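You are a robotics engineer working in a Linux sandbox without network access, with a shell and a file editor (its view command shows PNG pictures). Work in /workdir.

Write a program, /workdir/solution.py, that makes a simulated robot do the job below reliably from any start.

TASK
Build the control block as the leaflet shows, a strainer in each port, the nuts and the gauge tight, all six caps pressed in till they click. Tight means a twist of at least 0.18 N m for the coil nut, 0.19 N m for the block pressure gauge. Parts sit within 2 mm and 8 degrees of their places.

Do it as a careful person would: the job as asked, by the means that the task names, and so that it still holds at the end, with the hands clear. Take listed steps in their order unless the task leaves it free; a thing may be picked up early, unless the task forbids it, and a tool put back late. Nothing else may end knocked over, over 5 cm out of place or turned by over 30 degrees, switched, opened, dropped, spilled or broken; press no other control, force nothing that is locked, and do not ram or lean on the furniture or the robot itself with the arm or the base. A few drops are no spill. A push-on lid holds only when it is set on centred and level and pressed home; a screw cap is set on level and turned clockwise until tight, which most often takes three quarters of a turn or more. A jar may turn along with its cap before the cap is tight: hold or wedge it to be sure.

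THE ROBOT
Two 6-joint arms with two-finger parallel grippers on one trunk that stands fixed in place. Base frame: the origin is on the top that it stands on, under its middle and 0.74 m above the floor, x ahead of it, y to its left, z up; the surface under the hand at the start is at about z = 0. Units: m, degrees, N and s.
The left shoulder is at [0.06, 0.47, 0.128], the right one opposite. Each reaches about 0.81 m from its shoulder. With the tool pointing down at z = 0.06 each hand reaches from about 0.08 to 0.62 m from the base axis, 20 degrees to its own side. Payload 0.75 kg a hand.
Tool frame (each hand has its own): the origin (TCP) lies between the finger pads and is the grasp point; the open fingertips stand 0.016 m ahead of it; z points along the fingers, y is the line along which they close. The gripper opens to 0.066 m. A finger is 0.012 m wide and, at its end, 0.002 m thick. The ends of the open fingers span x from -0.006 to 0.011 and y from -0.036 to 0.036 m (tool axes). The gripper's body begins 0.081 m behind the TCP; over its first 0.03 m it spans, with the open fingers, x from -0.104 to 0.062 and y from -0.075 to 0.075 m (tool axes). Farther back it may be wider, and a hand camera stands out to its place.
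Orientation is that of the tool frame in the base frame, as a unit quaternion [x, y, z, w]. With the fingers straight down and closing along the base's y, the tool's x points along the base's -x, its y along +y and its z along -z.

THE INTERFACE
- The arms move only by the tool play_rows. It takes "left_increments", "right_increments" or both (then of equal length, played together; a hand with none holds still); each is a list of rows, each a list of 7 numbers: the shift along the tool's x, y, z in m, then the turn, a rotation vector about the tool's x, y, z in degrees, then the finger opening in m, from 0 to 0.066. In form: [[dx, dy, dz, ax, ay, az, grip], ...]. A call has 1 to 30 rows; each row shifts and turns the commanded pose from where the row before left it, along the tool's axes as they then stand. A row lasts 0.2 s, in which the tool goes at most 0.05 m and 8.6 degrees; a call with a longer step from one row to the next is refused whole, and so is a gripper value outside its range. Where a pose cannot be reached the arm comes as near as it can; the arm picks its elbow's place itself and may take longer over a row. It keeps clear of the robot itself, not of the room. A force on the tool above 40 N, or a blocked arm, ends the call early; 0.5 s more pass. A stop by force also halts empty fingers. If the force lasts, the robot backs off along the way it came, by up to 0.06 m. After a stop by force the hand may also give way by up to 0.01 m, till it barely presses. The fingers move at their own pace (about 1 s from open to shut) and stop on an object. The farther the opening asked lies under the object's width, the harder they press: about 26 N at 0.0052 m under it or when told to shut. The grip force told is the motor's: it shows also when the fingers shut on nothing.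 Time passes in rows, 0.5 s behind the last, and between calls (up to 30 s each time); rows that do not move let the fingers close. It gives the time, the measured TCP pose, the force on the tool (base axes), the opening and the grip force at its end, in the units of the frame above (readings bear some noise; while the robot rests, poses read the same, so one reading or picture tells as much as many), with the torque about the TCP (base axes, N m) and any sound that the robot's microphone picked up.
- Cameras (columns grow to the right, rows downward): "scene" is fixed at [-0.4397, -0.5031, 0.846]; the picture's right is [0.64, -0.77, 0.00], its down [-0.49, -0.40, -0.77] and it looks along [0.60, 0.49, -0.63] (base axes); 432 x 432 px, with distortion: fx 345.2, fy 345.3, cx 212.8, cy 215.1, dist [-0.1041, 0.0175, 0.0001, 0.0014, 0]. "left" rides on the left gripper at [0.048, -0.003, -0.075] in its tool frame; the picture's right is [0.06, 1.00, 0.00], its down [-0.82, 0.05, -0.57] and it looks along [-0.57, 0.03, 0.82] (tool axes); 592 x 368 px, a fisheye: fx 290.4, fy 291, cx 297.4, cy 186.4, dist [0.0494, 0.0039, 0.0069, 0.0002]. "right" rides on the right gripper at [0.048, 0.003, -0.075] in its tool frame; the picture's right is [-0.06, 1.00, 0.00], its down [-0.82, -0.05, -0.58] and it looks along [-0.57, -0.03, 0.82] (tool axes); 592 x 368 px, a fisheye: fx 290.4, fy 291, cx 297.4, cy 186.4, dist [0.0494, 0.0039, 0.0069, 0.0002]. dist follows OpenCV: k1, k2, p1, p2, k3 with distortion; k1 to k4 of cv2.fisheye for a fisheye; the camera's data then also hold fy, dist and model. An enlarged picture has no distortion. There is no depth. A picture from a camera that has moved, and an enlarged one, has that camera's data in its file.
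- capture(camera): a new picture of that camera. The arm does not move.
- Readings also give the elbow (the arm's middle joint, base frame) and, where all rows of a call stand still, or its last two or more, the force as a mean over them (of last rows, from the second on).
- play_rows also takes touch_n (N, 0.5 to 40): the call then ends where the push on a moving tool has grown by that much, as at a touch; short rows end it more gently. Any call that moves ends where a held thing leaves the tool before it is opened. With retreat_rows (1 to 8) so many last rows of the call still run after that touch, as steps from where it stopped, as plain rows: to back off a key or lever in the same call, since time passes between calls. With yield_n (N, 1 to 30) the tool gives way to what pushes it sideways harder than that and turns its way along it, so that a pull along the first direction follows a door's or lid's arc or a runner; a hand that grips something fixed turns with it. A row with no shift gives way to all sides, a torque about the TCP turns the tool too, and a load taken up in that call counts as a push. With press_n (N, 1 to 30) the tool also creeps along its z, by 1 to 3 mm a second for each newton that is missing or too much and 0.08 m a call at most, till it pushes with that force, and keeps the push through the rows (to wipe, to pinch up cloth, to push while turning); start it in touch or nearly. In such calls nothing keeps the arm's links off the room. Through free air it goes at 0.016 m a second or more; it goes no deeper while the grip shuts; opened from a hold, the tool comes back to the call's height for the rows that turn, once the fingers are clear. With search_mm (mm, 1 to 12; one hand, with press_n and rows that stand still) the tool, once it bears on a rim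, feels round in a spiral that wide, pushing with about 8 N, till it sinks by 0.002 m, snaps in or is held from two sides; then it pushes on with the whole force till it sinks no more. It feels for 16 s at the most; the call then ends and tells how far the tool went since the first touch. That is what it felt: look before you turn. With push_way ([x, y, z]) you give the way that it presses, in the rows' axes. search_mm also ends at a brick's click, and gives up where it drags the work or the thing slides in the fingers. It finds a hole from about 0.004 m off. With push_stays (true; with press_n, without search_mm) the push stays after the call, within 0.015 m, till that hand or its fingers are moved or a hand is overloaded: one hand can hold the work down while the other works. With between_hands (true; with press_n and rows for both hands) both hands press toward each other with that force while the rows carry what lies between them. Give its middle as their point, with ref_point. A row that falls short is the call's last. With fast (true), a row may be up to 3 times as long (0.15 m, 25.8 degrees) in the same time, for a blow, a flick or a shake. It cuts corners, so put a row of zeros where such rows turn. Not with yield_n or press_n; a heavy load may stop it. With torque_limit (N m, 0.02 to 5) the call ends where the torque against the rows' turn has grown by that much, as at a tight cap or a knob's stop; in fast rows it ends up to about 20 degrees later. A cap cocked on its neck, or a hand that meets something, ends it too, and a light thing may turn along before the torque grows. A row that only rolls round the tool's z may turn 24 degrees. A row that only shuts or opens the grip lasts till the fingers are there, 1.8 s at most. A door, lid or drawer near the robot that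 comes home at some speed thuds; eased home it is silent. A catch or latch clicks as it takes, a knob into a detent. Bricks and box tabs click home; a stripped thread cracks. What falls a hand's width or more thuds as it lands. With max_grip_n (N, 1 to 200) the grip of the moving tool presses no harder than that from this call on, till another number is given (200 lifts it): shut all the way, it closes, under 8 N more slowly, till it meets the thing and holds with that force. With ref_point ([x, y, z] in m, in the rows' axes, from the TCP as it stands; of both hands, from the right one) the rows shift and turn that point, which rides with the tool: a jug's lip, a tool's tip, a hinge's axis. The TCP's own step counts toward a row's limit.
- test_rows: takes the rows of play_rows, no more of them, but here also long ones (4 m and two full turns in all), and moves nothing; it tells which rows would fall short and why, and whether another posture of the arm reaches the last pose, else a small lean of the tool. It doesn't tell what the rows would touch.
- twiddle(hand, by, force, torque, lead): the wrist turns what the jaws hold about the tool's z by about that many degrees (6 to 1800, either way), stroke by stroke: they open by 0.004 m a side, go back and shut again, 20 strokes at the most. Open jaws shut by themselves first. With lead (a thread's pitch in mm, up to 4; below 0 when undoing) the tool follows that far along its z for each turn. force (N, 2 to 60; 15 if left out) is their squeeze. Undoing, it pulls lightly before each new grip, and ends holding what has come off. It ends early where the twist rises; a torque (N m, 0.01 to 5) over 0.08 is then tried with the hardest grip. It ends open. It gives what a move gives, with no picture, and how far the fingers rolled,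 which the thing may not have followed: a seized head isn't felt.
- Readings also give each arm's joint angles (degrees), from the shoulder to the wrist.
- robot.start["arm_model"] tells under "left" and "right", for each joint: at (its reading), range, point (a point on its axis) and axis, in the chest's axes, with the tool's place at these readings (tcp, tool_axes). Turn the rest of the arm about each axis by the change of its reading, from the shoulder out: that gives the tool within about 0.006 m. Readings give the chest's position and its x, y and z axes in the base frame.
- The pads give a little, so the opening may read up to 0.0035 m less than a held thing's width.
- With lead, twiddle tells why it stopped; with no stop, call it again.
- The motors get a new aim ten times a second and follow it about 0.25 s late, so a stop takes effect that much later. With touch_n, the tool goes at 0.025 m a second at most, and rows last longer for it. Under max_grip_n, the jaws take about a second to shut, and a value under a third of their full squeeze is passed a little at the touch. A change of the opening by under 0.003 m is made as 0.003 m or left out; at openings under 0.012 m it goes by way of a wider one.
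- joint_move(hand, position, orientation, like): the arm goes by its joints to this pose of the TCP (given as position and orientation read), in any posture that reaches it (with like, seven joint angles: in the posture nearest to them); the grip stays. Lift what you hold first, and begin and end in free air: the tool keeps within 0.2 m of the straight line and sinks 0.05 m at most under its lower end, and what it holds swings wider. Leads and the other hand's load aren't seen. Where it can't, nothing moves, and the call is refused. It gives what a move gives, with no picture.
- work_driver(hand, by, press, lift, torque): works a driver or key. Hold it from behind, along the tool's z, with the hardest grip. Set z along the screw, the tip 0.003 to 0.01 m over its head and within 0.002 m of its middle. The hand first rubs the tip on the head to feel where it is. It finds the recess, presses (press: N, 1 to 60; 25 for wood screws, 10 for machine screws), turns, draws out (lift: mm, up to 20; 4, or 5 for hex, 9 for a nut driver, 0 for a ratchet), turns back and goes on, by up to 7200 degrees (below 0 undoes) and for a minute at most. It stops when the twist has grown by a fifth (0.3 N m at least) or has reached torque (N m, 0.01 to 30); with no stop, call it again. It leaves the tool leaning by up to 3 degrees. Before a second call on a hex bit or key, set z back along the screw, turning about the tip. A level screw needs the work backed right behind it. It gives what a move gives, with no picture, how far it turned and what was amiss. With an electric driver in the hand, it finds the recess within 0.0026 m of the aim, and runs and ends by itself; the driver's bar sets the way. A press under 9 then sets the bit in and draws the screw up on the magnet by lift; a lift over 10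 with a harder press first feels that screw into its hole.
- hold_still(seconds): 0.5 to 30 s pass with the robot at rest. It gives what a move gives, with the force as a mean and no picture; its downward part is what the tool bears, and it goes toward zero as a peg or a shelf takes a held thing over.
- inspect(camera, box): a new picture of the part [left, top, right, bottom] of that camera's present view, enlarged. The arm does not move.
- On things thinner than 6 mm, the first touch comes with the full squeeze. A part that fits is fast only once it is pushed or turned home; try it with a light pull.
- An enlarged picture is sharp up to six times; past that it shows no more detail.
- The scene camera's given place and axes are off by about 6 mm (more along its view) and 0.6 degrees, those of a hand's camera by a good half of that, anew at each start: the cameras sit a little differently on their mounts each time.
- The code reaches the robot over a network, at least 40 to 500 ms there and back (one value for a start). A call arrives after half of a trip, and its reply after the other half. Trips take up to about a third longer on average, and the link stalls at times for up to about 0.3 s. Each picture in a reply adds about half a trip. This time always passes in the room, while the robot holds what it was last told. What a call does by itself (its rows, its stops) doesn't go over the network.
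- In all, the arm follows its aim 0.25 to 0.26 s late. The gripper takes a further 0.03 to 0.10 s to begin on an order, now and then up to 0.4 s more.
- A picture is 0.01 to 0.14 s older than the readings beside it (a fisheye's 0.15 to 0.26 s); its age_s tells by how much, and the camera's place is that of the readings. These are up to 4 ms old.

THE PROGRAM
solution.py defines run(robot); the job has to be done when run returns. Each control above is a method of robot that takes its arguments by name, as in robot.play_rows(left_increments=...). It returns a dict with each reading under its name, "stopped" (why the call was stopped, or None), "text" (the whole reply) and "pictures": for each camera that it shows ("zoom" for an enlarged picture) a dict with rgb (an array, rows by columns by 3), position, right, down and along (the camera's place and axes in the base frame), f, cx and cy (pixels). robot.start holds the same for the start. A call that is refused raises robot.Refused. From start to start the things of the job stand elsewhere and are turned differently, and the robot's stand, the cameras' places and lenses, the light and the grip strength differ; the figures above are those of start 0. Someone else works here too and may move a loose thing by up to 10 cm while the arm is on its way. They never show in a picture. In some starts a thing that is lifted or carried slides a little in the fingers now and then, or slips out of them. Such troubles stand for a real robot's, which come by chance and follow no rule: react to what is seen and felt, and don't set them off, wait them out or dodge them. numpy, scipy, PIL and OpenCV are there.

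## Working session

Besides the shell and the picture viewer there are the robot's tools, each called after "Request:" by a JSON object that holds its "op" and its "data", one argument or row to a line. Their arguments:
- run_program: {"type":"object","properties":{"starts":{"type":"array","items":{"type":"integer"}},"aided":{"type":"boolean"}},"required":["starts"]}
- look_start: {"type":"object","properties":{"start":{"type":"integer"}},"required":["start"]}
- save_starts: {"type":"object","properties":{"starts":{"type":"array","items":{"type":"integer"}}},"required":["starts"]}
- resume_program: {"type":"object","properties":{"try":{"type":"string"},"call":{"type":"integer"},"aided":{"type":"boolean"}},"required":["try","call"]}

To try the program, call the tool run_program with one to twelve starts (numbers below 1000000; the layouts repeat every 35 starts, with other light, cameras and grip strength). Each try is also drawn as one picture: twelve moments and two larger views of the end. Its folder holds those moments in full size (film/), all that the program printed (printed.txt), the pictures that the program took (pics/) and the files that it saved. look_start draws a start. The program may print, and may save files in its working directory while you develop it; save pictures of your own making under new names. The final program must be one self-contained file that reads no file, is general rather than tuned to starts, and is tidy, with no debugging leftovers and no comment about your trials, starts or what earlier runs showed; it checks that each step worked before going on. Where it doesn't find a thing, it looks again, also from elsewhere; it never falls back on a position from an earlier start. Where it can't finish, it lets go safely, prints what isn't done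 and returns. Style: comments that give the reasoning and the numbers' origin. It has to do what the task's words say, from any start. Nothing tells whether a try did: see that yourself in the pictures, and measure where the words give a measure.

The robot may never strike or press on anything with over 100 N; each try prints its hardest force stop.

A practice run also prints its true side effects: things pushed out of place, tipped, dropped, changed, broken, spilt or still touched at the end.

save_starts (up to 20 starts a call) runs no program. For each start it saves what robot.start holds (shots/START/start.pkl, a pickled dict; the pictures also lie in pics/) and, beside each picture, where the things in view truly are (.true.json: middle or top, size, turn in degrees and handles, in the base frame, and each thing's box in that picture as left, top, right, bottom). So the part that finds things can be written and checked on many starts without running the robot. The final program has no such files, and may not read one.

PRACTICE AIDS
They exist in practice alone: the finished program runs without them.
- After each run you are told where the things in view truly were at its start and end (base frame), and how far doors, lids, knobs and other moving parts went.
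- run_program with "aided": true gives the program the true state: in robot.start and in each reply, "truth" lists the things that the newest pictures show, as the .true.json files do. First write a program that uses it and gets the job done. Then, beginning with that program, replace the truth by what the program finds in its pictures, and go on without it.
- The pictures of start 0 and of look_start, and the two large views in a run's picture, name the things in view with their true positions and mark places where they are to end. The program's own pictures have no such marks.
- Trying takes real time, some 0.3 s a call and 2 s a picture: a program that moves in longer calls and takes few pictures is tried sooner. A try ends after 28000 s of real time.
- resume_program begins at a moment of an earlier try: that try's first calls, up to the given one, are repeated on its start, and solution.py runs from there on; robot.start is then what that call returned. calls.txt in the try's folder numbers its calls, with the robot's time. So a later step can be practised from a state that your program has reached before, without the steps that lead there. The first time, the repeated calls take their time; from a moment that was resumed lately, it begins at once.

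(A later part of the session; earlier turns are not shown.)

```bash
cd /workdir && cat dev/src/70* dev/src/60*
```

```text
# ---------------------------------------------------------------- choosing arm, grip and way

PAD = np.array([0, 0, 0.012])  # the tapered fingers touch near their ends, this far ahead of the TCP
HOVER = 0.045  # the hand stops this far over a part to look at it
ROOMS = (0.012, 0.009, 0.006)  # the fingers open this much wider than the part, as space allows
RELAY = 5.0  # setting a part down and taking it anew, in the units of effort()


class Seat:
    """Where a part belongs. `home` is its pose there; its foot meets the hole or the stem `mouth`
    higher up, and the fingers can take it down to `handed` over home."""

    def __init__(self, shape, home, mouth, handed):
        self.shape, self.home, self.mouth, self.handed = shape, home, mouth, handed
        self.on_stem, self.snaps = shape in (SPACER, COIL, NUT), shape in (PORT_CAP, TERMINAL_CAP)
        self.twist = {NUT: 0.18, GAUGE: 0.19}.get(shape)  # N m that the task calls tight
        self.part, self.clicked, self.done = None, False, False


@functools.cache
def grips_of(shape):
    """Tool poses in the part's frame, from all round each closing axis, and the widths they hold."""
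    grips, widths = [], []
    for axis, width, point, limit in shape.holds:
        sides = (1,) if shape.round and axis is EY else (1, -1)  # a round part's spin gives the other side
        for angle, side in itertools.product((*range(-170, 181, 10), -135, -45, 45, 135), sides):
            if abs(angle) <= limit:
                R = swing(EY, axis) @ ry(angle * DEG) @ np.diag([-side, side, -1.0])
                grips.append(pose(point - R @ PAD, R))
                widths.append(width)
    return np.array(grips), np.array(widths)


def headroom(tools, width, level=0.0):
    """How far the tool poses must be raised to keep the open fingers' ends 1.5 mm over the level."""
    x, y, z = np.moveaxis(np.abs(tools[..., 2, :3]), -1, 0)
    return np.maximum(level + 1.5 * MM + 0.0058 * x + (width / 2 + 0.008) * y + 0.016 * z - tools[..., 2, 3], 0)


def opening_for(arm, tool, width, solids):
    """The opening that leaves the fingers about as much room outside as inside."""
    q = arm.joints_for(moved(tool, EZ * np.array([[0], [0.008], [0.02]])))
    return width + max(ROOMS, key=lambda room: min(room / 2, 1.5 * clearance(arm, q, finger_balls(width + room), solids).min()))


def effort(arm, tools, width, solids, heights):
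    """How awkward the tool poses are, when raised by each of `heights`; infinite if they cannot be taken.

    One unit is a lean of 30 degrees, an elbow 15 degrees into its weak stretch, or a gap of 7 mm.
    """
    q = arm.joints_for(moved(tools, EZ * np.array(heights)[:, None, None]))
    spare = np.array([4, 4, 0, 4, 3, 4]) * DEG  # for the corrections on the spot
    cost = np.where((arm.allows(q - spare) & arm.allows(q + spare)).all(0), 0.0, np.inf)
    cost += (np.arccos(np.clip(-tools[:, 2, 2], -1, 1)) / (30 * DEG)) ** 2
    cost += (np.maximum(45 * DEG - q[..., 2].min(0), 0) / (15 * DEG)) ** 2
    gap, balls = np.full(len(tools), 0.014), np.r_[finger_balls(width + min(ROOMS)), BODY_BALLS]
    for raised in q:
        alive = np.isfinite(cost) & (gap > MM)
        if alive.any():
            gap[alive] = np.minimum.reduce([gap[alive], clearance(arm, raised[alive], balls, solids),
                                            clearance(arm, raised[alive], BODY_BALLS, [level_slab(0)])])
    return np.where(gap > MM, cost + 0.014 / np.maximum(gap, MM) - 1, np.inf)


class Planner:
    """Finds the least effort by which parts of one shape get to their seats.

    A part may have to be set down on the way: to pass it to the other arm, to stand it up or to
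    take it at another angle. `whim` adds chance to the efforts, so that a retry goes another way.
    """

    def __init__(self, bench, shape, whim=0.0):
        self.bench, self.shape, self.whim = bench, shape, whim
        self.grips, self.widths = grips_of(shape)
        self.spins = pose(R=rz(np.arange(36 if shape.round else 1) * 10 * DEG))
        self.random = np.random.default_rng(round(whim * 1000))

    def reckon(self, places, grips, widths, solids, heights, lean):
        """For each place, arm and grip: the least effort, and the part's pose spun about its axis to suit."""
        spun = np.array(places)[:, None] @ self.spins
        tools = spun[:, :, None] @ grips
        lift, askew = headroom(tools, widths), np.abs(tools[..., 2, 1])  # askew: one finger over the other
        usable = (-tools[..., 2, 2] > np.cos(lean)) & (askew < np.sin(22 * DEG)) & (lift < 3 * MM)
        cost = np.full((len(self.bench.arms), *usable.shape), np.inf)
        for (k, arm), width in itertools.product(enumerate(self.bench.arms), set(widths)):
            these = usable & (widths == width)
            if these.any():
                cost[k][these] = effort(arm, moved(tools[these], EZ * lift[these, None]), width, solids, heights)
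        cost = (cost + 6 * askew + self.whim * self.random.random(cost.shape)).swapaxes(0, 1)
        return cost.min(2), spun[np.arange(len(spun))[:, None, None], cost.argmin(2)]

    def on_table(self, places, grips, widths, but=None):
        return self.reckon(places, grips, widths, self.bench.solids(but), (0, 0.015, HOVER), 51 * DEG)

    def at_seat(self, seat, grips, widths):
        """A straight push is best made with straight fingers, so a lean is limited to 30 degrees here."""
        low = seat.handed + 5 * MM * (seat.shape is STRAINER)  # the fingers' ends stop on the block there
        heights = np.linspace(0, seat.mouth + 0.008 - low, 3)
        cost, places = self.reckon([moved(seat.home, EZ * low)], grips, widths, self.bench.solids(), heights, 33 * DEG)
        return cost[0], moved(places[0], -EZ * low)

    def relays(self, lying):
        """Open places on the table in front of the block, as (pose, rest); on the side too, if `lying`."""
        cells, spots = self.bench.cells(0.02), []
        room = np.min([solid.distance(cells + EZ * 0.01) for solid in self.bench.solids()], 0) - self.shape.span
        appeal = np.minimum(room, 0.04) - 0.12 * norm((cells - (0.19, 0, 0)) * (2, 1, 0), axis=1)
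        appeal[room < 0.01] = -np.inf
        while len(spots) < 7 and np.isfinite(appeal.max()):
            spots.append(cells[appeal.argmax()])
            appeal[norm(cells - spots[-1], axis=1) < 0.07] = -np.inf
        return [(pose(spot, rz(yaw)) @ resting, rest) for rest, resting in enumerate(self.shape.rests)
                if rest == 0 or lying and abs(resting[2, 2]) < 0.9 for spot in spots[:4 if rest else None]
                for yaw in np.arange(1 if self.shape.spins(rest) else 8) * 45 * DEG]

    def onward(self, seat, table):
        """The effort left once an arm has a grip, and once the part rests at each relay of `table`."""
        left = self.at_seat(seat, self.grips, self.widths)[0]
        for _ in range(3):
            resting = RELAY + (table + left).min((1, 2))
            left = np.minimum(left, (table + resting[:, None, None]).min(0))
        return left, resting

    def choose_pick(self, parts, seats):
        """The easiest job out of the best sharing of the parts among the seats: seat, arm, part, grip, width."""
        relays = self.relays(any(part.rest for part in parts))
        table = self.on_table([T for T, _ in relays], self.grips, self.widths)[0]
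        picks = [self.on_table([part.T], self.grips, self.widths, part) for part in parts]
        onward = [self.onward(seat, table)[0] for seat in seats]
        total = np.array([[cost[0] + left for left in onward] for cost, _ in picks])
        least = np.minimum(total.min((2, 3)), 1000)
        pairs = zip(*linear_sum_assignment(least))
        p, s = min(pairs, key=least.__getitem__)
        if least[p, s] == 1000:
            raise Setback(f"no grip gets a {self.shape.name} to its place")
        k, g = np.unravel_index(total[p, s].argmin(), total[p, s].shape)
        parts[p].T = picks[p][1][0, k, g]
        return seats[s], self.bench.arms[k], parts[p], self.grips[g], self.widths[g]

    def choose_release(self, arm, seat):
        """Where the part goes as it truly lies in the hand: its pose, and its rest if that is not the seat."""
        k, grip, width = self.bench.arms.index(arm), inv(arm.load.T), np.array([arm.width + 1.4 * MM])
        direct, place = self.at_seat(seat, grip[None], width)
        if direct[k, 0] > RELAY:
            relays = self.relays(arm.load.rest or self.whim)
            places = [T for T, _ in relays]
            cost, spun = self.on_table(places, grip[None], width)
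            cost = cost[:, k, 0] + self.onward(seat, self.on_table(places, self.grips, self.widths)[0])[1]
            if cost.min() < direct[k, 0]:
                return spun[cost.argmin(), k, 0], relays[cost.argmin()][1]
        if np.isinf(direct[k, 0]):
            raise Setback(f"no place for the {self.shape.name} as it lies in the hand")
        return place[k, 0], None
# ---------------------------------------------------------------- the bench: what is where, and getting about

def looking_at(point, yaw, lean, distance):
    """The tool pose that has `point` in the camera's free field, 18 degrees off the fingers' way."""
    R = downward(yaw, lean)
    return pose(point - R @ (0.048 - distance * np.sin(18 * DEG), 0, distance * np.cos(18 * DEG) - 0.075), R)


def stock(shape):
    """How many of these the leaflet calls for."""
    return 1 if shape is GAUGE else 3


class Bench:
    """The two arms and all that is known about the things on the table."""

    # Looks at the block for the left arm (mirrored for the right): y on the block, yaw, lean, distance.
    # They turn each wrist joint through most of its range, which tells the joints' offsets apart.
    CALIBRATION_LOOKS = ((0.03, -60, 0, 0.27), (0.05, 0, 0, 0.22), (0.06, 80, 0, 0.22), (0.07, 30, 25, 0.22),
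                         (0.08, -60, -25, 0.22), (0, -60, 25, 0.25), (0.06, -150, 20, 0.23),
                         (0.06, -200, 0, 0.21), (0.04, -90, 0, 0.19), (0.10, -60, -10, 0.36))

    def __init__(self, robot):
        self.arms = [Arm(robot, hand) for hand in SIDE]
        self.calibration = Calibration(self.arms)
        self.fixtures, self.loose, self.fitted = robot_solids(), [], []
        self.unexplored = [level_slab(0.13)]  # until it has been looked at, all that is low may be taken
        self.out, self.wide, self.tried = set(self.arms), {}, set()

    @property
    def block(self):
        return self.calibration.block

    def solids(self, but=None):
        return self.fixtures + self.unexplored + [
            solid for part in self.loose + self.fitted if part is not but for solid in part.solids()]

    def go(self, arm, T, grip=None):
        """Takes an arm to the pose T, once the other one is out of the way."""
        for other in self.out - {arm}:
            self.park(other)
        self.out.add(arm)
        self.travel(arm, T, arm.grip if grip is None else grip)

    def park(self, arm):
        self.travel(arm, pose((0.3, -0.47 * SIDE[arm.hand], 0.3), downward(0)), arm.grip)
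        self.out.discard(arm)

    def travel(self, arm, T, grip):
        balls = np.r_[finger_balls(max(grip, arm.width)), BODY_BALLS]
        if arm.load:
            box = list(itertools.product(*np.linspace(arm.load.shape.low, arm.load.shape.high, 3).T))
            balls = np.r_[balls, np.c_[apply(arm.load.T, box), np.zeros(len(box))]]
        # With the margin, the slab keeps the hand over any part that someone may have moved meanwhile.
        route = plan_route(arm, T, self.solids() + [level_slab(0.04)], balls)
        arm.grip = grip
        arm.follow(route)

    # ---- learning the arms' errors and the place of the block

    def calibrate(self):
        """Finds the block and views it from many sides with each hand; returns the views."""
        for arm in self.arms:
            arm.sync()
        self.find_block()
        # The leaflet's stand has not been seen yet; it would be beyond the block.
        self.unexplored = [Solid(self.block, (0.16, -0.3, 0), (0.4, 0.3, 0.3))]
        views = []
        for arm in self.arms:
            k, good = -SIDE[arm.hand], 0
            for n, (y, yaw, lean, distance) in enumerate(self.CALIBRATION_LOOKS * 2):
                again = n >= len(self.CALIBRATION_LOOKS)
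                if again and good >= 7:
                    break
                self.fixtures = robot_solids() + block_solids(self.block)
                T = looking_at(apply(self.block, (0, y * k, BLOCK_TOP)), (yaw - 20 * again) * DEG * k,
                               lean * DEG, distance + 0.03 * again)
                try:
                    self.go(arm, within_reach(arm, T))
                except Setback:
                    continue
                view = self.wide[arm] = arm.look()
                fit = search_block(view) or fit_block(view, inv(view.camera) @ self.block, 0.005, 0.02, (14, 10, 6, 3, 2))
                if fit.share > 0.6 and fit.count > 80:
                    self.calibration.add(view, fit)
                    good += 1
                views.append(view)
            if good < 5:
                raise Setback(f"the {arm.hand} hand does not see the block well enough")
            arm.mount_doubt = 1.5 * MM
        self.fixtures = robot_solids() + block_solids(self.block)
        return views

    def find_block(self):
        """Looks over the ground that both arms reach, then farther afield."""
        for (x, y), arm in itertools.product(((0.32, 0.05), (0.25, 0), (0.32, 0.2), (0.2, 0.2), (0.4, 0.1)), self.arms):
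            k = -SIDE[arm.hand]
            try:
                self.go(arm, within_reach(arm, looking_at(np.array([x, y * k, BLOCK_TOP]), -60 * DEG * k, 0, 0.28)))
            except Setback:
                continue
            view = arm.look()
            fit = search_block(view)
            if fit:
                self.calibration.add(view, fit)
                return
        raise Setback("the block is nowhere to be seen")

    # ---- looking over the table

    def hidden(self, view, camera=None):
        """The pixels in which the fingers or known things stand, with a border for what is not exact."""
        lumps = [solid.corners for solid in self.fixtures] + [lump for part in self.fitted for lump in part.lumps()]
        if view.arm.load:
            lumps += [apply(view.arm.tool, lump) for lump in view.arm.load.lumps()]
        mask = view.hidden | view.cover(lumps, view.camera if camera is None else camera)
        return cv2.dilate(mask, np.ones((5, 5), np.uint8))

    def cells(self, step):
        """Places on the table that an arm can get at."""
        X = np.array([(x, y, 0) for x in np.arange(-0.03, 0.63, step) for y in np.arange(-0.6, 0.61, step)])
        X = X[np.min([norm(X - shoulder(hand), axis=1) for hand in SIDE], 0) < 0.68]
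        return X[np.min([solid.distance(X) for solid in self.fixtures], 0) > 0.008]

    def in_sight(self, view, camera, cells):
        """On which cells a part would be seen whole, and not too much aslant."""
        hidden = np.pad(self.hidden(view, camera)[::4, ::4], 1, constant_values=1)
        hidden = cv2.dilate(hidden, np.ones((7, 7), np.uint8))
        seen = unit(camera[:3, 3] - cells)[:, 2] > np.cos(42 * DEG)
        for z in (0, 0.03):
            Y = np.maximum(apply(inv(camera), cells + EZ * z), (-9, -9, MM))
            at = np.clip(view.pixels(Y) / 4 + 1, 0, len(hidden) - 1).astype(int)
            seen &= hidden[at[:, 1], at[:, 0]] == 0
        return seen

    def scan(self, cells, interest, distance=0.32):
        """Yields wide views, each time the one that shows the most unseen interest for the least travel."""
        options, solids, balls = [], self.solids(), np.r_[finger_balls(OPEN), BODY_BALLS]
        twist = np.random.default_rng(len(self.tried)).uniform(0, 45) * DEG  # a new search looks from new sides
        for arm, x, y in itertools.product(self.arms, (0.05, 0.18, 0.31, 0.44, 0.55), (0, 0.12, 0.25, 0.38, 0.5)):
            for yaw in np.arange(8) * 45 * DEG + twist:
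                T = within_reach(arm, looking_at(np.array([x, -y * SIDE[arm.hand], 0]), yaw, -10 * DEG, distance))
                q, view = arm.joints_for(T), self.wide[arm]
                if arm.allows(q) and clearance(arm, q[None], balls, solids) > 0.025:
                    options.append((arm, T, q, self.in_sight(view, T @ view.in_tool, cells)))
        while options:
            gains = [interest[seen].sum() / (1 + 2 * (arm not in self.out) + np.abs(q - arm.q).max() / 2)
                     for arm, _, q, seen in options]
            arm, T, q, seen = options.pop(int(np.argmax(gains)))
            if interest[seen].sum() < 2:
                return
            self.tried.add(q.tobytes())
            try:
                self.go(arm, T, OPEN)
            except Setback:
                continue
            view = arm.look()
            interest = interest * ~self.in_sight(view, view.camera, cells)
            yield view

    def survey(self, views):
        """Completes the calibration's views to a map of the leaflet, the rack and the parts."""
        cells = self.cells(0.025)
        unseen = ~np.any([self.in_sight(view, view.camera, cells) for view in views], 0)
        views = views + list(itertools.islice(self.scan(cells, unseen * 1.0), 16))
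        for size, level, solids in ((LEAFLET_FOOT, 0, leaflet_solids), (RACK_SIZE, 0.01, rack_solids)):
            T = find_footprint(((view, colour_masks(view, self.hidden(view))) for view in views), self.block, size, level)
            if T is not None:
                self.fixtures += solids(T)
                if size == LEAFLET_FOOT:
                    self.unexplored = []
        for view in views:
            self.update(view)

    def missing(self, shape):
        known = self.loose + self.fitted + [arm.load for arm in self.arms if arm.load]
        return stock(shape) - sum(part.shape is shape for part in known)

    def search(self, shapes, near=None):
        """Looks over the table until none of these shapes is missing, first round the point `near`."""
        cells = self.cells(0.02)
        interest = np.ones(len(cells))
        if near is not None:
            interest += 200 * np.exp(-norm((cells - near)[:, :2], axis=1) / 0.05)
        views = self.scan(cells, interest, 0.28)
        while any(self.missing(shape) > 0 for shape in shapes) and (view := next(views, None)):
            self.update(view)

    def update(self, view):
        """Takes a view into the map of loose parts."""
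        hidden = self.hidden(view)
        masks = colour_masks(view, hidden)
        found = [part for part in find_parts(view, masks, hidden) if part.weight > 0.3]
        for part in self.loose[:]:
            pixels, showing = part.showing(view, hidden)
            # From afar, the arm's remaining error may shift a small part's picture by half its size.
            if showing > 0.5 and unit(view.camera[:3, 3] - part.middle)[2] > 0.7:
                if masks["table"][cv2.dilate(np.uint8(pixels), np.ones((7, 7), np.uint8)) > hidden].mean() > 0.9:
                    self.loose.remove(part)
        for part in sorted(found, key=lambda part: part.weight):
            rivals = [other for other in self.loose
                      if norm((other.middle - part.middle)[:2]) < 0.55 * (other.shape.span + part.shape.span)]
            if all(other.weight * 0.8 < part.weight for other in rivals):
                self.loose = [other for other in self.loose if other not in rivals] + [part]
        for shape in SHAPES:  # there are no spare parts, so the least well seen of too many is stale or false
            for _ in range(-self.missing(shape)):
                self.loose.remove(min((part for part in self.loose if part.shape is shape),
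                                      key=lambda part: (part in found, part.weight)))

    def confirm(self, view, planned):
        """The part that a close view shows where `planned` was expected, measured finely."""
        planned.weight, shape = 0, planned.shape
        self.update(view)
        for part in self.loose:
            if part.shape is shape and part.rest == planned.rest and norm(part.middle - planned.middle) < 0.015:
                if shape.round:
                    part.T = pose(part.T[:3, 3], swing(planned.T[:3, 2], part.T[:3, 2]) @ planned.T[:3, :3])
                if norm(rotvec(inv(planned.T) @ part.T)) > 15 * DEG:
                    break
                view.hidden = self.hidden(view)
                fit = part.refit(view, (3 * MM, 3 * MM, 2 * MM, 0.1), (24, 14, 8, 4, 3))
                note('confirm', fit, offset(pose(planned.middle), part.T @ inv(planned.T) @ pose(planned.middle)), 'new' * (part is not planned), view=view, fit=(shape, fit.T))  #D
                if fit.share > 0.5:
                    return part
                self.loose.remove(part)
                break
        raise Setback(f"the {shape.name} is not as it was seen before")
```

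```bash
cd /workdir && cat dev/src/40*
```

```text
# ---------------------------------------------------------------- keeping clear of things

class Solid:
    """A box, or a cylinder about its own z if it is round."""

    def __init__(self, T, low, high, round=False):
        low, high = np.array(low, float), np.array(high, float)
        self.half, self.round = (high - low) / 2, round
        self.middle = apply(T, (low + high) / 2)
        self.axes = T[:3, :3]
        ring = ([rz(a)[:2, 0] * 1.04 for a in np.arange(12) * 30 * DEG] if round
                else itertools.product((-1, 1), (-1, 1)))
        self.corners = self.middle + (np.array([(x, y, z) for x, y in ring for z in (-1, 1)]) * self.half) @ self.axes.T
        self.low, self.high = self.corners.min(0), self.corners.max(0)
        self.corners[:, 2] = np.maximum(self.corners[:, 2], 0)  # what lies under the table hides nothing

    def distance(self, X):
        Y = np.abs((X - self.middle) @ self.axes)
        if self.round:
            d = [np.hypot(Y[..., 0], Y[..., 1]) - self.half[0], Y[..., 2] - self.half[2]]
        else:
            d = [Y[..., k] - self.half[k] for k in range(3)]
        return np.sqrt(sum(np.maximum(e, 0) ** 2 for e in d)) + np.minimum(np.maximum.reduce(d), 0)


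def post(T, foot, radius, height):
    return Solid(T, np.array(foot) - (radius, radius, 0), np.array(foot) + (radius, radius, height), round=True)


def block_solids(T):
    solids = [Solid(T, (-0.055, -0.135, 0), (0.055, 0.135, BLOCK_TOP)),
              Solid(T, (-0.065, -0.160, 0), (0.065, 0.160, 0.012)),
              Solid(T, (0.046, -0.060, 0), (0.052, 0.126, 0.080))]
    solids += [post(T, (x, y, 0), 0.0075, 0.020) for x in (-0.054, 0.054) for y in (-0.149, 0.149)]
    solids += [post(T, stem, radius, height) for stem in STEMS for radius, height in ((0.0065, 0.071), (0.014, 0.007))]
    return solids


LEAFLET_FOOT, RACK_SIZE = (0.19, 0.42), (0.06, 0.19)


def leaflet_solids(T):
    """The leaflet's board leans back by 30 degrees from the front edge of its foot; props stand behind it."""
    board = T @ pose((-LEAFLET_FOOT[0] / 2, 0, 0.002), ry(30 * DEG))
    return [Solid(board, (-0.002, -0.212, 0), (0.16, 0.212, 0.335))]


def rack_solids(T):
    return [Solid(T, (-0.031, -0.096, 0), (0.031, 0.096, 0.021))]


def robot_solids():
    """The camera pole and the two arm bases, 5 mm stouter than they are, as no picture has placed them."""
    here = np.eye(4)
    return [post(here, (0, 0, 0), 0.036, 1.0), post(here, (0, 0, 0), 0.055, 0.085)] + [
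        post(here, (*shoulder(hand)[:2], 0), radius, height)
        for hand in SIDE for radius, height in ((0.113, 0.02), (0.075, 0.16))]


def finger_balls(width):
    """Balls (x, y, z, radius) in the tool frame that cover the fingers."""
    balls = []
    for z in (0.0145, 0.011, 0.006, 0.0, -0.007, -0.015, -0.024, -0.034, -0.046, -0.060, -0.074):
        half = np.interp(z, (-0.075, -0.045, 0.016), (0.022, 0.027, 0.0055))
        inner, outer = np.interp(z, (-0.055, 0.016), (0.007, 0)), np.interp(z, (-0.04, 0.016), (0.026, 0.003))
        radius = (outer - inner) / 2
        for x in np.linspace(radius - half, half - radius, 3):
            balls += [(x, side * (width / 2 + inner + radius), z, radius * 1.1) for side in (-1, 1)]
    return np.array(balls)


# The fingers' rail, the bracket on the -x side, the camera on the +x side and the wrist.
BODY_BALLS = np.array(
    [(x, y, -0.093, 0.018) for x in (-0.012, 0.012) for y in np.linspace(-0.066, 0.066, 7)]
    + [(x, y, z, 0.02) for x, z in ((-0.098, -0.110), (-0.075, -0.112), (-0.100, -0.130), (-0.05, -0.125))
       for y in (-0.01, 0.01)]
    + [(0.05, 0, -0.08, 0.019), (0.045, 0, -0.105, 0.02)] + [(0, 0, z, 0.045) for z in (-0.13, -0.165, -0.2)])


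def clearance(arm, q, balls, solids):
    """For each row of joint angles, the least gap (up to 4 cm) of the forearm and the tool's balls to the solids."""
    elbow, wrist, tool = links(arm.hand, q + arm.offsets)
    X = np.concatenate([balls[:, :3] @ tool[:, :3, :3].swapaxes(1, 2) + tool[:, None, :3, 3],
                        np.linspace(wrist, elbow, 7, axis=1)], 1)
    X, radius = apply(arm.base, X), np.r_[balls[:, 3], [0.04] * 7]
    low, high = (X - radius[:, None]).min(1) - 0.04, (X + radius[:, None]).max(1) + 0.04
    gap = np.full(len(q), 0.04)
    for solid in solids:
        near = ((low < solid.high) & (high > solid.low)).all(1)
        if near.any():
            gap[near] = np.minimum(gap[near], (solid.distance(X[near]) - radius).min(1))
    return gap


def level_slab(top):
    return Solid(np.eye(4), (-2, -2, -1), (2, 2, top))


def within_reach(arm, T):
    """T, with the fingers leaned away from the shoulder as little as makes it reachable."""
    across = unit(np.cross(T[:3, 3] - shoulder(arm.hand), EZ))
    for lean in np.arange(0, 60, 3) * DEG:
        leaned = pose(T[:3, 3], turn(across * lean) @ T[:3, :3])
        q = arm.joints_for(leaned)
        if q[2] > JOINT_LOW[2] + 8 * DEG and q[4] < JOINT_HIGH[4] - 2 * DEG:
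            return leaned
    return T


LEVERS = np.array([0.6, 0.6, 0.45, 0.2, 0.25, 0.12])  # metres that a radian of each joint moves the hand at most


def plan_route(arm, goal, solids, balls):
    """Joint waypoints from here to the pose `goal`: the shortest free way through a set of way stations.

    The arm trails its aim by up to about 15 mm, so the margin is 18 mm once the ends are left.
    """
    ends = np.array([arm.q, arm.joints_for(goal)])
    if not arm.allows(ends[1]):
        raise Setback("a pose is out of reach")
    snug = clearance(arm, ends, balls, solids) - 2 * MM

    def free(q):
        away = np.abs(q[:, None] - ends) @ LEVERS
        margin = np.minimum((snug + 0.1 * np.maximum(away - 0.03, 0)).min(1), 0.018)
        return clearance(arm, q, balls, solids) >= margin

    def passable(a, b):
        return free(np.linspace(a, b, 2 + int(np.abs(b - a) @ LEVERS / 0.012))).all()

    if passable(*ends):
        return [ends[1]]
    stations = [arm.joints_for(within_reach(arm, moved(T, EZ * height)))
                for T in (arm.tool, goal) for height in (0.025, 0.05, 0.08, 0.12, 0.17, 0.23)]
    for x, y, z in itertools.product((0.18, 0.27, 0.38), (0.12, 0.25, 0.4), (0.11, 0.19, 0.28)):
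        q = arm.joints_for(within_reach(arm, pose((x, -y * SIDE[arm.hand], z), downward(0))))
        stations += [np.r_[q[:5], roll] for roll in (*ends[:, 5], 0)]
    stations = np.array(stations)
    stations = np.r_[ends, stations[arm.allows(stations) & free(stations)]]
    length, checked = norm((stations[:, None] - stations) * LEVERS, axis=2) + 0.02, set()
    for _ in range(400):  # legs are checked only when the shortest way wants them
        previous, route = dijkstra(length, indices=0, return_predecessors=True)[1], [1]
        while route[0] > 0:
            route.insert(0, previous[route[0]])
        if route[0] < 0:
            break
        for leg in set(zip(route, route[1:])) - checked:
            checked.add(leg)
            if not passable(*stations[list(leg)]):
                length[leg] = length[leg[::-1]] = np.inf
        if np.isfinite(length[route[:-1], route[1:]]).all():
            return list(stations[route[1:]])
    raise Setback("no free way for the arm")
```

```bash
cd /workdir && grep -v "^ *ck" runs/019_start0/log.txt | cut -c1-170 | head -150
```

```text
 180 PICK strainer 1 right [162.9 -187.4] rest0 lean0
 210 confirm#37 108/0.89 [0.3 0.3 1.6 -0.0 0.0 -0.0] new
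 216 grasp [0.6 -0.6 -1.1] [-0.6 0.3 -1.1] w12.6/13.8
 218 exam#38 38/0.69 [-1.1 -0.1 -0.6 -0.2 -0.8 -0.0] n0

 218 TO seat [285.5 21.7] lean1
 222 exam#39 37/0.67 [0.0 0.2 -0.2 -0.0 -0.1 -0.0] n0
 234 lower [0.7 2.2 3.5] 0.8°
 243 press 8 [0.2 0.5 17.5] 0.7°  the right went: [-0.0002, 0.0002, -0.0132]|stopped in row 2 (right): sank
 247 seat#40 28/0.64 [0.7 0.2 0.3 -0.0 -0.0 -0.0]

 247 FINISH strainer

 247 PICK strainer 2 right [270.5 -261.5] rest0 lean0
 256 confirm#41 107/0.88 [-0.4 0.5 1.7 0.0 0.0 -0.0] new
 268 grasp [-0.2 0.6 1.6] [1.3 -0.3 0.1] w12.8/13.8
 271 exam#42 42/0.74 [0.9 0.0 0.0 -0.3 -0.7 -0.0] n0

 271 TO seat [286.3 -43.3] lean1
 275 exam#43 46/0.81 [0.0 0.0 0.3 0.0 0.4 0.0] n0
 288 lower [0.7 -1.5 0.2] 0.2°
 307 press 8 [2.0 6.5 29.9] 2.5°  the right went: [0.0005, 0.0005, -0.0029]
 326 press 12 [4.4 13.5 27.1] 5.1°  the right went: [0.0002, 0.0032, -0.0026]
 327 PRINT strainer: the strainer does not go into its place

 331 TO seat [286.3 -43.3] lean0
 335 exam#44 34/0.64 [-0.2 0.0 -5.8 0.4 -4.9 0.0] n3
 335 PRINT strainer: the strainer has slid in the fingers

 340 TO rest0 [190.0 -100.0] lean5
 345 exam#45 37/0.70 [-0.1 -0.0 -0.3 0.0 -0.3 0.0] n0
 350 lower [1.2 -0.1 1.2] 0.2°
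 352 rested [0.0 1.4 3.0 0.2 -0.3 0.3]

 356 PICK strainer 2 right [277.7 -308.7] rest0 lean0
 362 confirm#47 106/0.86 [0.5 0.5 1.9 0.0 0.0 -0.0] new
 368 grasp [-0.9 -0.2 -1.2] [-0.1 0.5 0.3] w12.4/13.8
 371 exam#48 39/0.70 [-2.2 0.2 2.1 0.3 2.7 -0.0] n0

 371 TO seat [286.3 -43.3] lean3
 381 exam#49 38/0.68 [-0.8 -0.0 0.9 0.1 1.2 -0.0] n0
 385 lower [0.2 -0.4 0.5] 0.2°
 404 press 8 [1.1 1.3 25.5] 2.2°  the right went: [-0.0026, -0.0031, -0.0042]
 415 press 12 [1.4 -0.4 16.7] 4.6°  the right went: [-0.0008, -0.0033, -0.0088]|stopped in row 2 (right): sank
 420 seat#50 30/0.73 [-0.6 0.2 -0.1 -0.0 0.0 -0.0]

 420 FINISH strainer

 420 PICK strainer 0 left [188.8 -99.3] rest0 lean10
 432 confirm#51 100/0.81 [1.1 0.1 1.0 0.0 0.0 -0.0] new
 449 grasp [-0.4 0.8 -1.2] [0.3 -0.4 0.3] w12.8/13.8
 452 exam#52 45/0.71 [-2.1 0.3 -0.1 -0.0 -0.6 0.0] n0

 452 TO seat [284.7 86.7] lean9
 461 exam#53 47/0.72 [0.2 -0.0 2.1 -0.4 -0.5 0.1] n0
 474 lower [1.4 -1.1 -2.1] 0.5°
 494 press 8 [-0.8 0.2 16.8] 3.0°  the left went: [0.0001, 0.0006, -0.0001]
 499 seat#54 26/0.68 [-0.1 -0.3 0.0 0.0 -0.0 -0.0]

 499 FINISH strainer

 499 PICK port cap 2 right [248.9 -176.3] rest0 lean0
 509 confirm#55 107/0.83 [0.3 0.0 0.2 0.0 0.0 -0.0] new
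 519 grasp [0.1 0.4 0.1] [-0.4 -0.4 -0.2] w18.5/20.0
 522 exam#56 52/0.78 [0.5 0.2 -0.3 0.1 0.0 0.0] n0

 522 TO seat [286.3 -43.3] lean0
 529 exam#57 55/0.82 [0.2 -0.1 0.2 0.1 0.1 -0.0] n0
 541 lower [1.1 -1.9 2.5] 0.3°
 549 press 8 [-0.9 0.8 1.6] 1.9°  the right went: [-0.0013, -0.0037, -0.0067]|stopped in row 2 (right): sank
 567 press 12 [-0.8 1.6 1.1] 2.5°  the right went: [-0.0005, 0.0008, -0.0007]
 570 press 26 [-0.8 1.5 1.1] 2.7°  
 574 seat#58 115/0.88 [-0.5 0.6 1.0 -0.0 0.0 0.0]

 574 FINISH port cap
 586 push 15 [0.1 1.5 30.1]  
 590 push 30 [-0.2 2.0 29.1] ['heard: snap'] heard: snap
 594 seat#59 112/0.85 [0.2 0.4 -0.4 -0.0 0.0 0.0]

 594 PICK port cap 1 left [207.8 -26.2] rest0 lean0
 606 confirm#60 99/0.76 [0.1 -0.4 -0.8 -0.0 -0.0 -0.0] new
 621 grasp [0.2 0.1 0.3] [-0.8 -0.5 1.1] w18.7/20.0
 623 exam#61 48/0.77 [-1.2 0.4 -0.6 0.8 -0.4 -0.0] n0

 623 TO seat [285.5 21.7] lean1
 633 exam#62 41/0.68 [-0.3 -0.1 0.1 0.5 -0.2 0.0] n0
 646 lower [-1.7 2.8 -1.0] 0.5°
 646 PRINT port cap: the hand does not get to its place

 650 TO seat [285.5 21.7] lean1
 657 exam#63 49/0.80 [0.2 -0.0 -0.0 -0.0 0.1 0.0] n0
 661 lower [0.3 0.3 -1.5] 0.3°
 680 press 8 [-0.8 -1.9 1.7] 4.2°  the left went: [0.0003, 0.0013, -0.0046]
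 700 press 12 [-0.8 -2.6 1.8] 5.6°  the left went: [0.0003, 0.0002, -0.0005]
 702 press 26 [-1.0 -2.8 2.0] 6.5°  
 706 seat#64 106/0.82 [-0.2 -0.1 0.5 0.0 0.0 -0.0]

 706 FINISH port cap
 718 push 15 [2.2 -3.6 29.5]  
 720 push 30 [2.3 -4.8 29.6]  
 726 seat#65 94/0.71 [0.2 0.1 0.1 0.0 0.0 -0.0]
 726 PRINT port cap: no click was heard

 726 FINISH port cap
 736 push 15 [1.6 -2.6 29.3]  
 739 push 30 [2.9 -6.5 29.5]  
 744 seat#66 91/0.69 [0.1 -0.1 0.1 -0.0 0.0 -0.0]
 744 PRINT port cap: no click was heard

 744 FINISH port cap
 752 push 15 [1.0 -1.2 29.3]  
 755 push 30 [1.5 -4.9 29.7]  
 760 seat#67 91/0.69 [0.3 -0.3 0.2 -0.0 0.0 0.0]
 760 PRINT port cap: no click was heard

 760 FINISH port cap
 770 push 15 [1.5 -1.4 29.5]  
 773 push 30 [1.6 -2.2 28.3] ['heard: snap'] heard: snap
 778 seat#68 93/0.70 [0.4 -0.0 -0.7 -0.0 -0.0 0.0]

 778 PICK port cap 0 left [80.4 51.8] rest0 lean10
 784 confirm#69 104/0.79 [-0.3 0.5 -0.4 -0.0 0.0 0.0] new
 795 grasp [-0.5 -0.3 -2.2] [-1.1 -1.8 2.4] w22.8/20.0
 795 PRINT port cap: the fingers did not shut on the port cap as they should

 798 PICK port cap 0 left [80.2 52.3] rest0 lean10
 803 confirm#70 106/0.80 [-1.4 -2.5 0.2 0.0 -0.0 0.0] new
 815 grasp [0.3 -0.2 0.8] [0.1 -0.6 -0.0] w18.5/20.0
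 817 exam#71 39/0.61 [-0.4 0.4 0.2 -0.1 -0.5 -0.0] n3

 817 TO seat [284.7 86.7] lean11
 822 exam#72 43/0.67 [0.0 -0.1 0.2 0.1 0.2 0.0] n0
 828 lower [0.1 0.2 -0.3] 0.5°
 837 press 8 [-1.4 1.2 0.3] 1.6°  the left went: [-0.001, 0.0019, -0.0066]|stopped in row 2 (left): sank
 856 press 12 [-1.0 -0.2 0.5] 5.7°  the left went: [-0.0013, 0.0013, -0.0007]
 859 press 26 [-0.5 -1.1 0.2] 6.1°  
 863 seat#73 119/0.88 [-0.1 0.3 0.7 0.0 -0.0 -0.0]

 863 FINISH port cap
 882 push 15 [-0.9 -0.3 29.4]  
 885 push 30 [-0.2 -1.4 28.4] ['heard: snap'] heard: snap
 890 seat#74 92/0.70 [0.3 -0.0 -1.1 0.0 0.0 0.0]

 890 PICK gauge 0 right [479.6 -350.3] rest0 lean0
 898 confirm#75 227/0.96 [-0.1 -0.1 0.6 0.0 0.0 -0.0] new
 915 grasp [0.4 -0.4 -0.5] [-1.4 -0.7 -1.8] w47.9/48.6
 917 exam#76 179/0.95 [1.0 0.1 0.7 1.5 0.6 -0.0] n0

 917 TO seat [347.7 -77.1] lean2
```

View /workdir/start0/pics/000_scene.png

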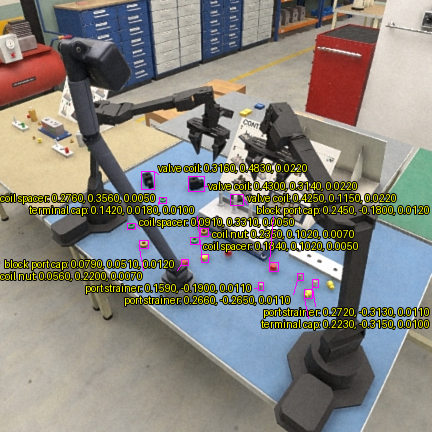

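```bash
cd /workdir && grep -v "^ *ck" runs/019_start0/log.txt | cut -c1-150 | tail -n +151 | grep -v "^$" | grep -v exam | head -230
```

```text
 934 lower [0.4 0.8 1.6] 0.5°
 954 press 8 [0.9 1.6 3.1] 2.6°  the right went: [-0.0005, -0.0001, -0.0024]
 958 seat#78 215/0.91 [-0.2 0.3 5.8 0.0 -0.0 -0.0]
 958 FINISH gauge
 975 hold [0.1 -0.2 0.4] idle0.10 w47.9
 992 stroke 164° 0.12 [-0.6 0.3 -0.7] 
1006 hold [-1.7 -0.7 -1.7] idle0.11 w47.4
1023 stroke 164° 0.17 [0.4 2.3 3.0] 
1033 hold [-0.3 -0.3 -0.4] idle0.13 w47.9
1050 stroke 163° 0.18 [-0.7 -0.0 -3.1] 
1064 hold [-1.5 -0.1 -1.0] idle0.12 w47.6
1083 stroke 164° 0.17 [-0.0 1.5 2.0] 
1098 hold [1.2 -0.2 0.9] idle0.08 w47.8
1105 stroke -48° -0.15 [-0.6 0.6 -1.1] stopped in row 22 (right): torque
1116 hold [-1.0 0.3 -0.6] idle0.12 w47.9
1118 nip [0.37, 0.39] 
1126 seat#79 210/0.89 [-0.1 0.0 0.8 0.0 0.0 -0.0]
1126 PICK spacer 1 left [273.1 360.3] rest0 lean0
1139 confirm#80 123/0.88 [-0.4 0.4 -1.0 -0.0 -0.0 0.0] new
1148 grasp [-0.4 -0.3 -0.3] [0.6 -0.7 -0.6] w26.5/28.0
1150 TO seat [346.3 55.1] lean0
1171 lower [-0.1 -0.4 -0.9] 0.3°
1184 press 8 [0.1 0.7 -0.1] 1.8°  
1189 seat#83 101/0.90 [-0.1 0.4 -1.1 0.0 -0.0 0.0]
1189 FINISH spacer
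1189 PICK spacer 0 left [184.2 104.7] rest0 lean0
1194 confirm#84 122/0.88 [-0.1 0.0 -0.3 -0.0 0.0 0.0] new
1203 grasp [0.3 -0.6 0.3] [0.6 -0.0 -0.1] w26.9/28.0
1205 TO seat [345.5 120.1] lean0
1212 lower [0.0 0.3 0.9] 0.4°
1234 press 8 [0.1 -0.7 -2.7] 0.7°  the left went: [-0.0001, 0.0001, -0.0017]
1239 seat#87 94/0.85 [-0.2 -0.5 -1.1 0.0 0.0 0.0]
1239 FINISH spacer
1239 PICK spacer 2 left [88.9 332.9] rest0 lean10
1244 confirm#88 122/0.89 [-0.3 -0.4 -0.7 0.0 -0.0 0.0] new
1254 grasp [-0.5 -0.8 0.6] [0.0 -0.5 0.4] w26.9/28.0
1256 TO seat [347.1 -9.9] lean11
1273 lower [-0.4 -0.1 -0.1] 0.5°
1287 press 8 [-2.9 0.0 1.5] 1.4°  
1292 seat#91 88/0.84 [-0.0 0.5 -1.1 0.0 0.0 0.0]
1292 FINISH spacer
1292 PICK coil 1 left [427.6 319.6] rest0 lean0
1299 confirm#92 144/0.77 [0.0 -0.0 0.0 0.0 0.0 0.0] 
1310 grasp [0.0 0.5 -0.1] [0.5 -0.3 0.3] w35.9/36.0
1312 TO seat [346.3 55.1] lean0
1331 lower [0.5 -2.4 3.9] 0.6°
1344 press 8 [-2.0 -0.9 16.8] 2.4°  the left went: [-0.0025, -0.0021, -0.0361]|stopped in row 2 (left): sank
1348 press 12 [-2.0 -1.2 -1.4] 1.0°  the left went: [0.0005, -0.0009, -0.0176]|stopped in row 2 (left): sank
1353 seat#95 121/0.70 [0.1 -0.6 -0.8 0.0 0.0 0.8]
1353 FINISH coil
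1353 PICK coil 0 left [311.0 487.9] rest0 lean0
1360 confirm#96 181/0.80 [0.1 0.4 -0.2 0.0 0.0 0.0] new
1372 grasp [0.4 0.4 -0.4] [0.3 0.7 -0.1] w39.8/40.0
1374 TO seat [345.5 120.1] lean1
1392 lower [0.2 1.0 -0.5] 0.1°
1415 press 8 [-0.1 -3.1 -0.8] 3.1°  the left went: [-0.0002, 0.0001, -0.0001]
1419 seat#99 146/0.69 [-0.1 0.1 -0.8 -0.0 0.0 -1.1]
1419 FINISH coil
1419 PICK coil 2 left [424.7 120.7] rest0 lean10
1424 confirm#100 151/0.69 [0.0 0.0 -0.0 0.0 0.0 0.0] 
1435 grasp [0.5 0.5 1.4] [-0.5 -0.8 -0.2] w39.8/40.0
1438 TO seat [347.1 -9.9] lean10
1443 lower [-0.1 -0.4 -1.1] 0.2°
1466 press 8 [-0.0 -2.7 -0.3] 3.0°  the left went: [0.0, 0.0002, -0.0001]
1471 seat#103 149/0.68 [0.4 -0.5 -1.0 0.0 -0.0 -0.3]
1471 FINISH coil
1471 PICK nut 1 left [54.8 221.0] rest0 lean0
1479 confirm#104 120/0.88 [-0.3 -0.2 1.0 0.0 0.0 -0.0] new
1488 grasp [0.1 -0.4 -0.4] [0.0 0.1 -0.7] w25.7/26.4
1491 TO seat [346.3 55.1] lean0
1504 lower [-0.4 -0.3 1.4] 0.2°
1523 press 8 [0.9 -0.6 -1.1] 1.1°  the left went: [0.0022, -0.0001, -0.0063]|stopped in row 2 (left): sank
1528 seat#107 76/0.55 [0.6 0.1 6.2 -0.0 -0.0 -0.0]
1528 FINISH nut
1548 hold [-0.2 -0.7 0.7] idle0.12 w25.8
1555 stroke 164° 0.16 [-1.0 -0.2 -1.4] 
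1569 hold [-1.6 1.7 -0.9] idle0.12 w25.5
1577 stroke 164° 0.12 [2.0 -2.8 -0.5] 
1591 hold [-0.2 -0.6 -0.1] idle0.11 w25.7
1602 stroke 164° 0.13 [-2.4 0.8 0.1] 
1612 hold [0.2 -0.3 -0.2] idle0.14 w26.0
1619 stroke 163° 0.12 [-1.6 0.1 -0.7] 
1629 hold [0.1 -0.5 -0.1] idle0.14 w25.7
1636 stroke 163° 0.17 [-1.7 0.2 0.0] 
1650 hold [0.7 -1.1 -0.9] idle0.12 w25.7
1657 stroke 164° 0.14 [-1.9 0.2 0.5] 
1670 hold [0.4 0.4 -0.3] idle0.10 w25.8
1677 stroke 84° -0.03 [0.1 1.3 -0.3] stopped in row 24 (left): torque
1690 hold [-0.5 0.3 -0.4] idle0.11 w25.3
1694 nip [0.19, 0.15, 0.24, 0.31] 
1700 seat#108 94/0.69 [-0.1 0.2 1.1 0.0 -0.0 -0.0]
1702 seat#109 170/0.74 [0.3 -0.6 -1.0 -0.0 -0.0 0.7]
1702 PICK nut 0 left [151.2 281.3] rest0 lean0
1708 confirm#110 116/0.85 [-0.2 0.8 0.7 -0.0 0.0 -0.0] new
1722 grasp [-0.5 0.5 -1.6] [-0.6 -0.3 -0.9] w26.0/26.4
1725 TO seat [345.5 120.1] lean0
1744 lower [0.1 -0.5 0.5] 0.1°
1753 press 8 [1.0 -0.0 3.7] 2.3°  the left went: [-0.0014, 0.0025, -0.0057]|stopped in row 2 (left): sank
1757 seat#113 94/0.69 [-0.6 -0.0 6.0 0.0 -0.0 -0.0]
1757 FINISH nut
1776 hold [0.2 0.1 0.5] idle0.06 w25.7
1784 stroke 164° 0.18 [-1.3 -0.4 -0.2] 
1798 hold [-0.2 -0.5 -1.3] idle0.11 w25.7
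1806 stroke 163° 0.15 [0.2 -1.4 2.7] 
1820 hold [0.0 0.4 -0.3] idle0.10 w25.8
1830 stroke 164° 0.13 [-1.1 -0.2 0.2] 
1840 hold [-0.3 0.1 0.3] idle0.14 w25.7
1847 stroke 163° 0.13 [-0.8 -0.1 0.2] 
1861 hold [-0.6 0.1 0.8] idle0.07 w25.5
1868 stroke 164° 0.11 [-0.7 -0.6 -1.4] 
1880 hold [-0.5 0.3 0.0] idle0.10 w26.0
1886 stroke 164° 0.16 [-0.5 -0.6 -0.5] 
1900 hold [0.1 -1.6 0.2] idle0.12 w25.7
1908 stroke 13° 0.03 [-1.7 1.0 0.5] stopped in row 18 (left): torque
1914 hold [0.1 0.5 -0.6] idle0.11 w25.8
1922 nip [0.14, 0.13, 0.17, 0.22, 0.26, 0.28, 0.28, 0.28] 
1929 seat#114 97/0.71 [-0.5 0.2 1.6 0.0 0.0 -0.0]
1931 seat#115 158/0.70 [0.1 0.0 -1.1 0.0 0.0 -1.3]
1931 PICK nut 2 left [235.1 106.1] rest0 lean10
1939 confirm#116 120/0.88 [-0.2 0.1 0.6 0.0 0.0 -0.0] new
1951 grasp [-0.6 -0.5 0.6] [-0.2 -1.3 0.9] w25.8/26.4
1954 TO seat [347.1 -9.9] lean10
1971 lower [-0.1 0.3 1.1] 0.2°
1986 press 8 [-1.4 -1.6 0.4] 2.8°  the left went: [-0.0005, -0.0019, -0.005]|stopped in row 2 (left): sank
1990 seat#119 89/0.66 [-0.0 -0.7 6.1 0.0 -0.0 -0.0]
1990 FINISH nut
2016 hold [0.9 1.2 2.4] idle0.10 w25.8
2023 stroke 164° 0.14 [-1.1 -0.3 -3.0] 
2036 hold [-0.6 0.0 -0.3] idle0.11 w25.7
2046 stroke 164° 0.15 [-0.3 1.8 5.0] 
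2058 PRINT nut: the hand does not get to its place
2060 FINISH nut
2073 hold [0.8 2.0 0.3] idle0.11 w25.7
2080 stroke 163° 0.11 [-0.9 -0.9 -3.7] 
2092 PRINT nut: the hand does not get to its place
2094 FINISH nut
2108 hold [-1.4 -2.2 -1.1] idle0.09 w25.5
2114 stroke 163° 0.13 [0.0 2.9 0.2] 
2128 hold [-0.4 -0.4 0.5] idle0.14 w25.8
2136 stroke 163° 0.18 [-0.3 1.1 -1.4] 
2150 hold [0.7 0.0 -2.0] idle0.12 w25.5
2160 stroke 164° 0.14 [-0.4 0.8 1.0] 
2170 hold [-0.0 -0.2 -0.6] idle0.11 w25.7
2178 stroke 119° 0.04 [-1.3 1.7 0.1] stopped in row 27 (right): torque
2187 hold [-0.3 0.0 0.4] idle0.07 w25.7
2189 nip [0.37, 0.3] 
2196 seat#120 102/0.74 [-0.5 -0.3 1.2 -0.0 -0.0 -0.0]
2199 seat#121 179/0.82 [0.9 -0.1 -0.3 0.0 -0.0 -0.3]
2199 PICK terminal cap 0 left [143.9 20.5] rest1 lean0
2211 confirm#122 112/0.93 [-0.1 -0.2 -0.8 0.0 0.0 0.3] new
2223 grasp [-0.6 -0.7 1.6] [1.2 -0.7 -0.5] w17.7/19.0
2226 TO rest1 [198.5 71.5] lean0
2234 lower [0.2 -1.2 0.1] 0.3°
2237 rested [2.7 1.0 1.1 -0.1 0.3 -0.3]
2241 PICK terminal cap 1 left [189.9 81.5] rest1 lean45
2246 confirm#126 102/0.89 [1.3 5.6 -0.7 -0.0 -0.0 0.7] new
2255 grasp [-0.4 -0.4 0.5] [-0.2 0.3 -0.4] w17.7/19.0
2258 TO rest0 [190.0 -80.0] lean45
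2276 lower [1.6 -0.0 1.4] 0.3°
2278 rested [2.0 -0.4 -1.4 -0.4 -0.3 0.3]
2282 PICK terminal cap 1 left [189.4 -78.1] rest0 lean20
2287 confirm#130 79/0.83 [1.7 -0.4 -1.3 0.0 0.0 0.0] new
2294 grasp [-0.0 -0.4 0.8] [-0.7 -0.6 0.8] w17.7/19.0
2297 TO seat [315.1 53.7] lean20
2306 lower [0.3 -0.4 -1.8] 0.6°
2321 press 8 [0.2 -2.1 10.7] 2.2°  the left went: [-0.0014, -0.0001, -0.0033]|stopped in row 2 (left): sank
2331 press 12 [-2.2 -0.9 -2.1] 4.9°  the left went: [-0.0027, 0.0023, -0.0128]|stopped in row 2 (left): sank
2333 press 26 [-2.0 -1.1 -2.1] 6.0°  
2338 seat#133 89/0.92 [-0.1 -0.2 -0.5 0.0 0.0 0.0]
2338 FINISH terminal cap
2352 push 15 [-1.2 0.1 28.9]  
2355 push 30 [-0.0 -1.8 27.5] ['heard: snap'] heard: snap
2360 seat#134 96/0.95 [0.1 0.1 -1.2 -0.0 0.0 0.0]
2360 PICK terminal cap 2 right [228.4 -311.7] rest1 lean0
2370 confirm#135 120/0.95 [0.5 -0.0 0.1 -0.0 -0.0 -0.0] new
2382 grasp [0.9 0.1 0.9] [-0.1 0.2 0.2] w17.7/19.0
2385 TO rest1 [198.5 -71.5] lean0
2400 lower [-1.2 1.0 -1.7] 0.4°
2402 rested [-3.3 2.2 0.8 0.1 -0.0 -0.0]
2406 PICK terminal cap 2 right [191.0 -82.1] rest1 lean45
2416 confirm#139 102/0.89 [-1.3 -0.2 0.1 -0.0 0.0 0.2] new
2428 grasp [0.1 0.4 -0.3] [0.5 0.0 -2.1] w17.7/19.0
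2430 TO rest0 [190.0 0.0] lean45
2445 lower [-0.3 1.5 0.5] 0.2°
2448 rested [0.6 1.5 0.8 0.0 0.2 -0.2]
2451 PICK terminal cap 0 left [190.8 -1.4] rest0 lean20
2468 confirm#143 99/0.88 [-0.3 -1.9 -1.0 0.0 0.0 0.0] new
2481 grasp [-0.4 -0.7 1.6] [-0.5 0.6 0.2] w17.7/19.0
2484 TO seat [314.1 120.4] lean20
2502 lower [1.0 1.2 -0.7] 0.3°
2514 press 8 [0.7 -0.4 0.6] 2.7°  the left went: [-0.002, 0.0051, -0.0071]|stopped in row 2 (left): sank
2533 press 12 [1.2 -1.1 0.5] 5.8°  the left went: [-0.0009, 0.001, -0.0005]
2535 press 26 [1.7 -1.2 0.4] 6.4°  
2540 seat#146 90/0.88 [-0.1 -0.4 0.7 0.0 0.0 0.0]
2540 FINISH terminal cap
2549 push 15 [-0.4 -2.1 28.2]  
2552 push 30 [0.8 -3.8 27.1] ['heard: snap'] heard: snap
2557 seat#147 92/0.92 [0.1 -0.2 -1.3 -0.0 0.0 0.0]
2557 PICK terminal cap 2 right [302.3 -351.3] rest1 lean10
2566 confirm#148 97/0.89 [0.3 -0.1 -0.0 0.0 -0.0 -0.1] new
2579 grasp [-0.4 0.4 0.2] [-0.1 0.2 0.1] w23.0/24.0
2581 TO rest1 [198.5 -71.5] lean0
2593 lower [-0.4 1.5 0.0] 0.3°
2596 rested [-1.1 -2.0 0.5 -0.1 0.3 0.1]
2599 PICK terminal cap 2 right [190.4 -81.1] rest1 lean45
2606 confirm#152 101/0.89 [1.5 0.3 -0.2 -0.0 0.0 -1.2] new
2616 grasp [-0.8 0.2 -0.5] [1.0 -1.1 -1.6] w17.7/19.0
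2618 TO rest0 [190.0 0.0] lean45
2636 lower [-0.6 -0.6 -0.4] 0.8°
2638 rested [-1.4 -0.6 5.4 -0.5 0.3 -0.6]
2642 PICK terminal cap 2 left [190.4 1.4] rest0 lean20
2658 confirm#156 100/0.90 [-0.2 -1.7 -0.7 -0.0 0.0 0.0] new
2664 grasp [-0.5 0.2 2.4] [0.1 -0.1 -0.2] w17.7/19.0
2667 TO seat [316.5 -10.2] lean20
2684 lower [-0.2 0.2 0.7] 0.4°
2694 press 8 [0.1 -0.6 -1.0] 2.0° ['heard: snap'] the left went: [0.0002, 0.0002, -0.0016]|heard: snap|stopped in row 2 (left): sank
2699 seat#159 89/0.88 [-0.8 -0.4 -0.3 0.0 -0.0 -0.0]
2699 FINISH terminal cap
```

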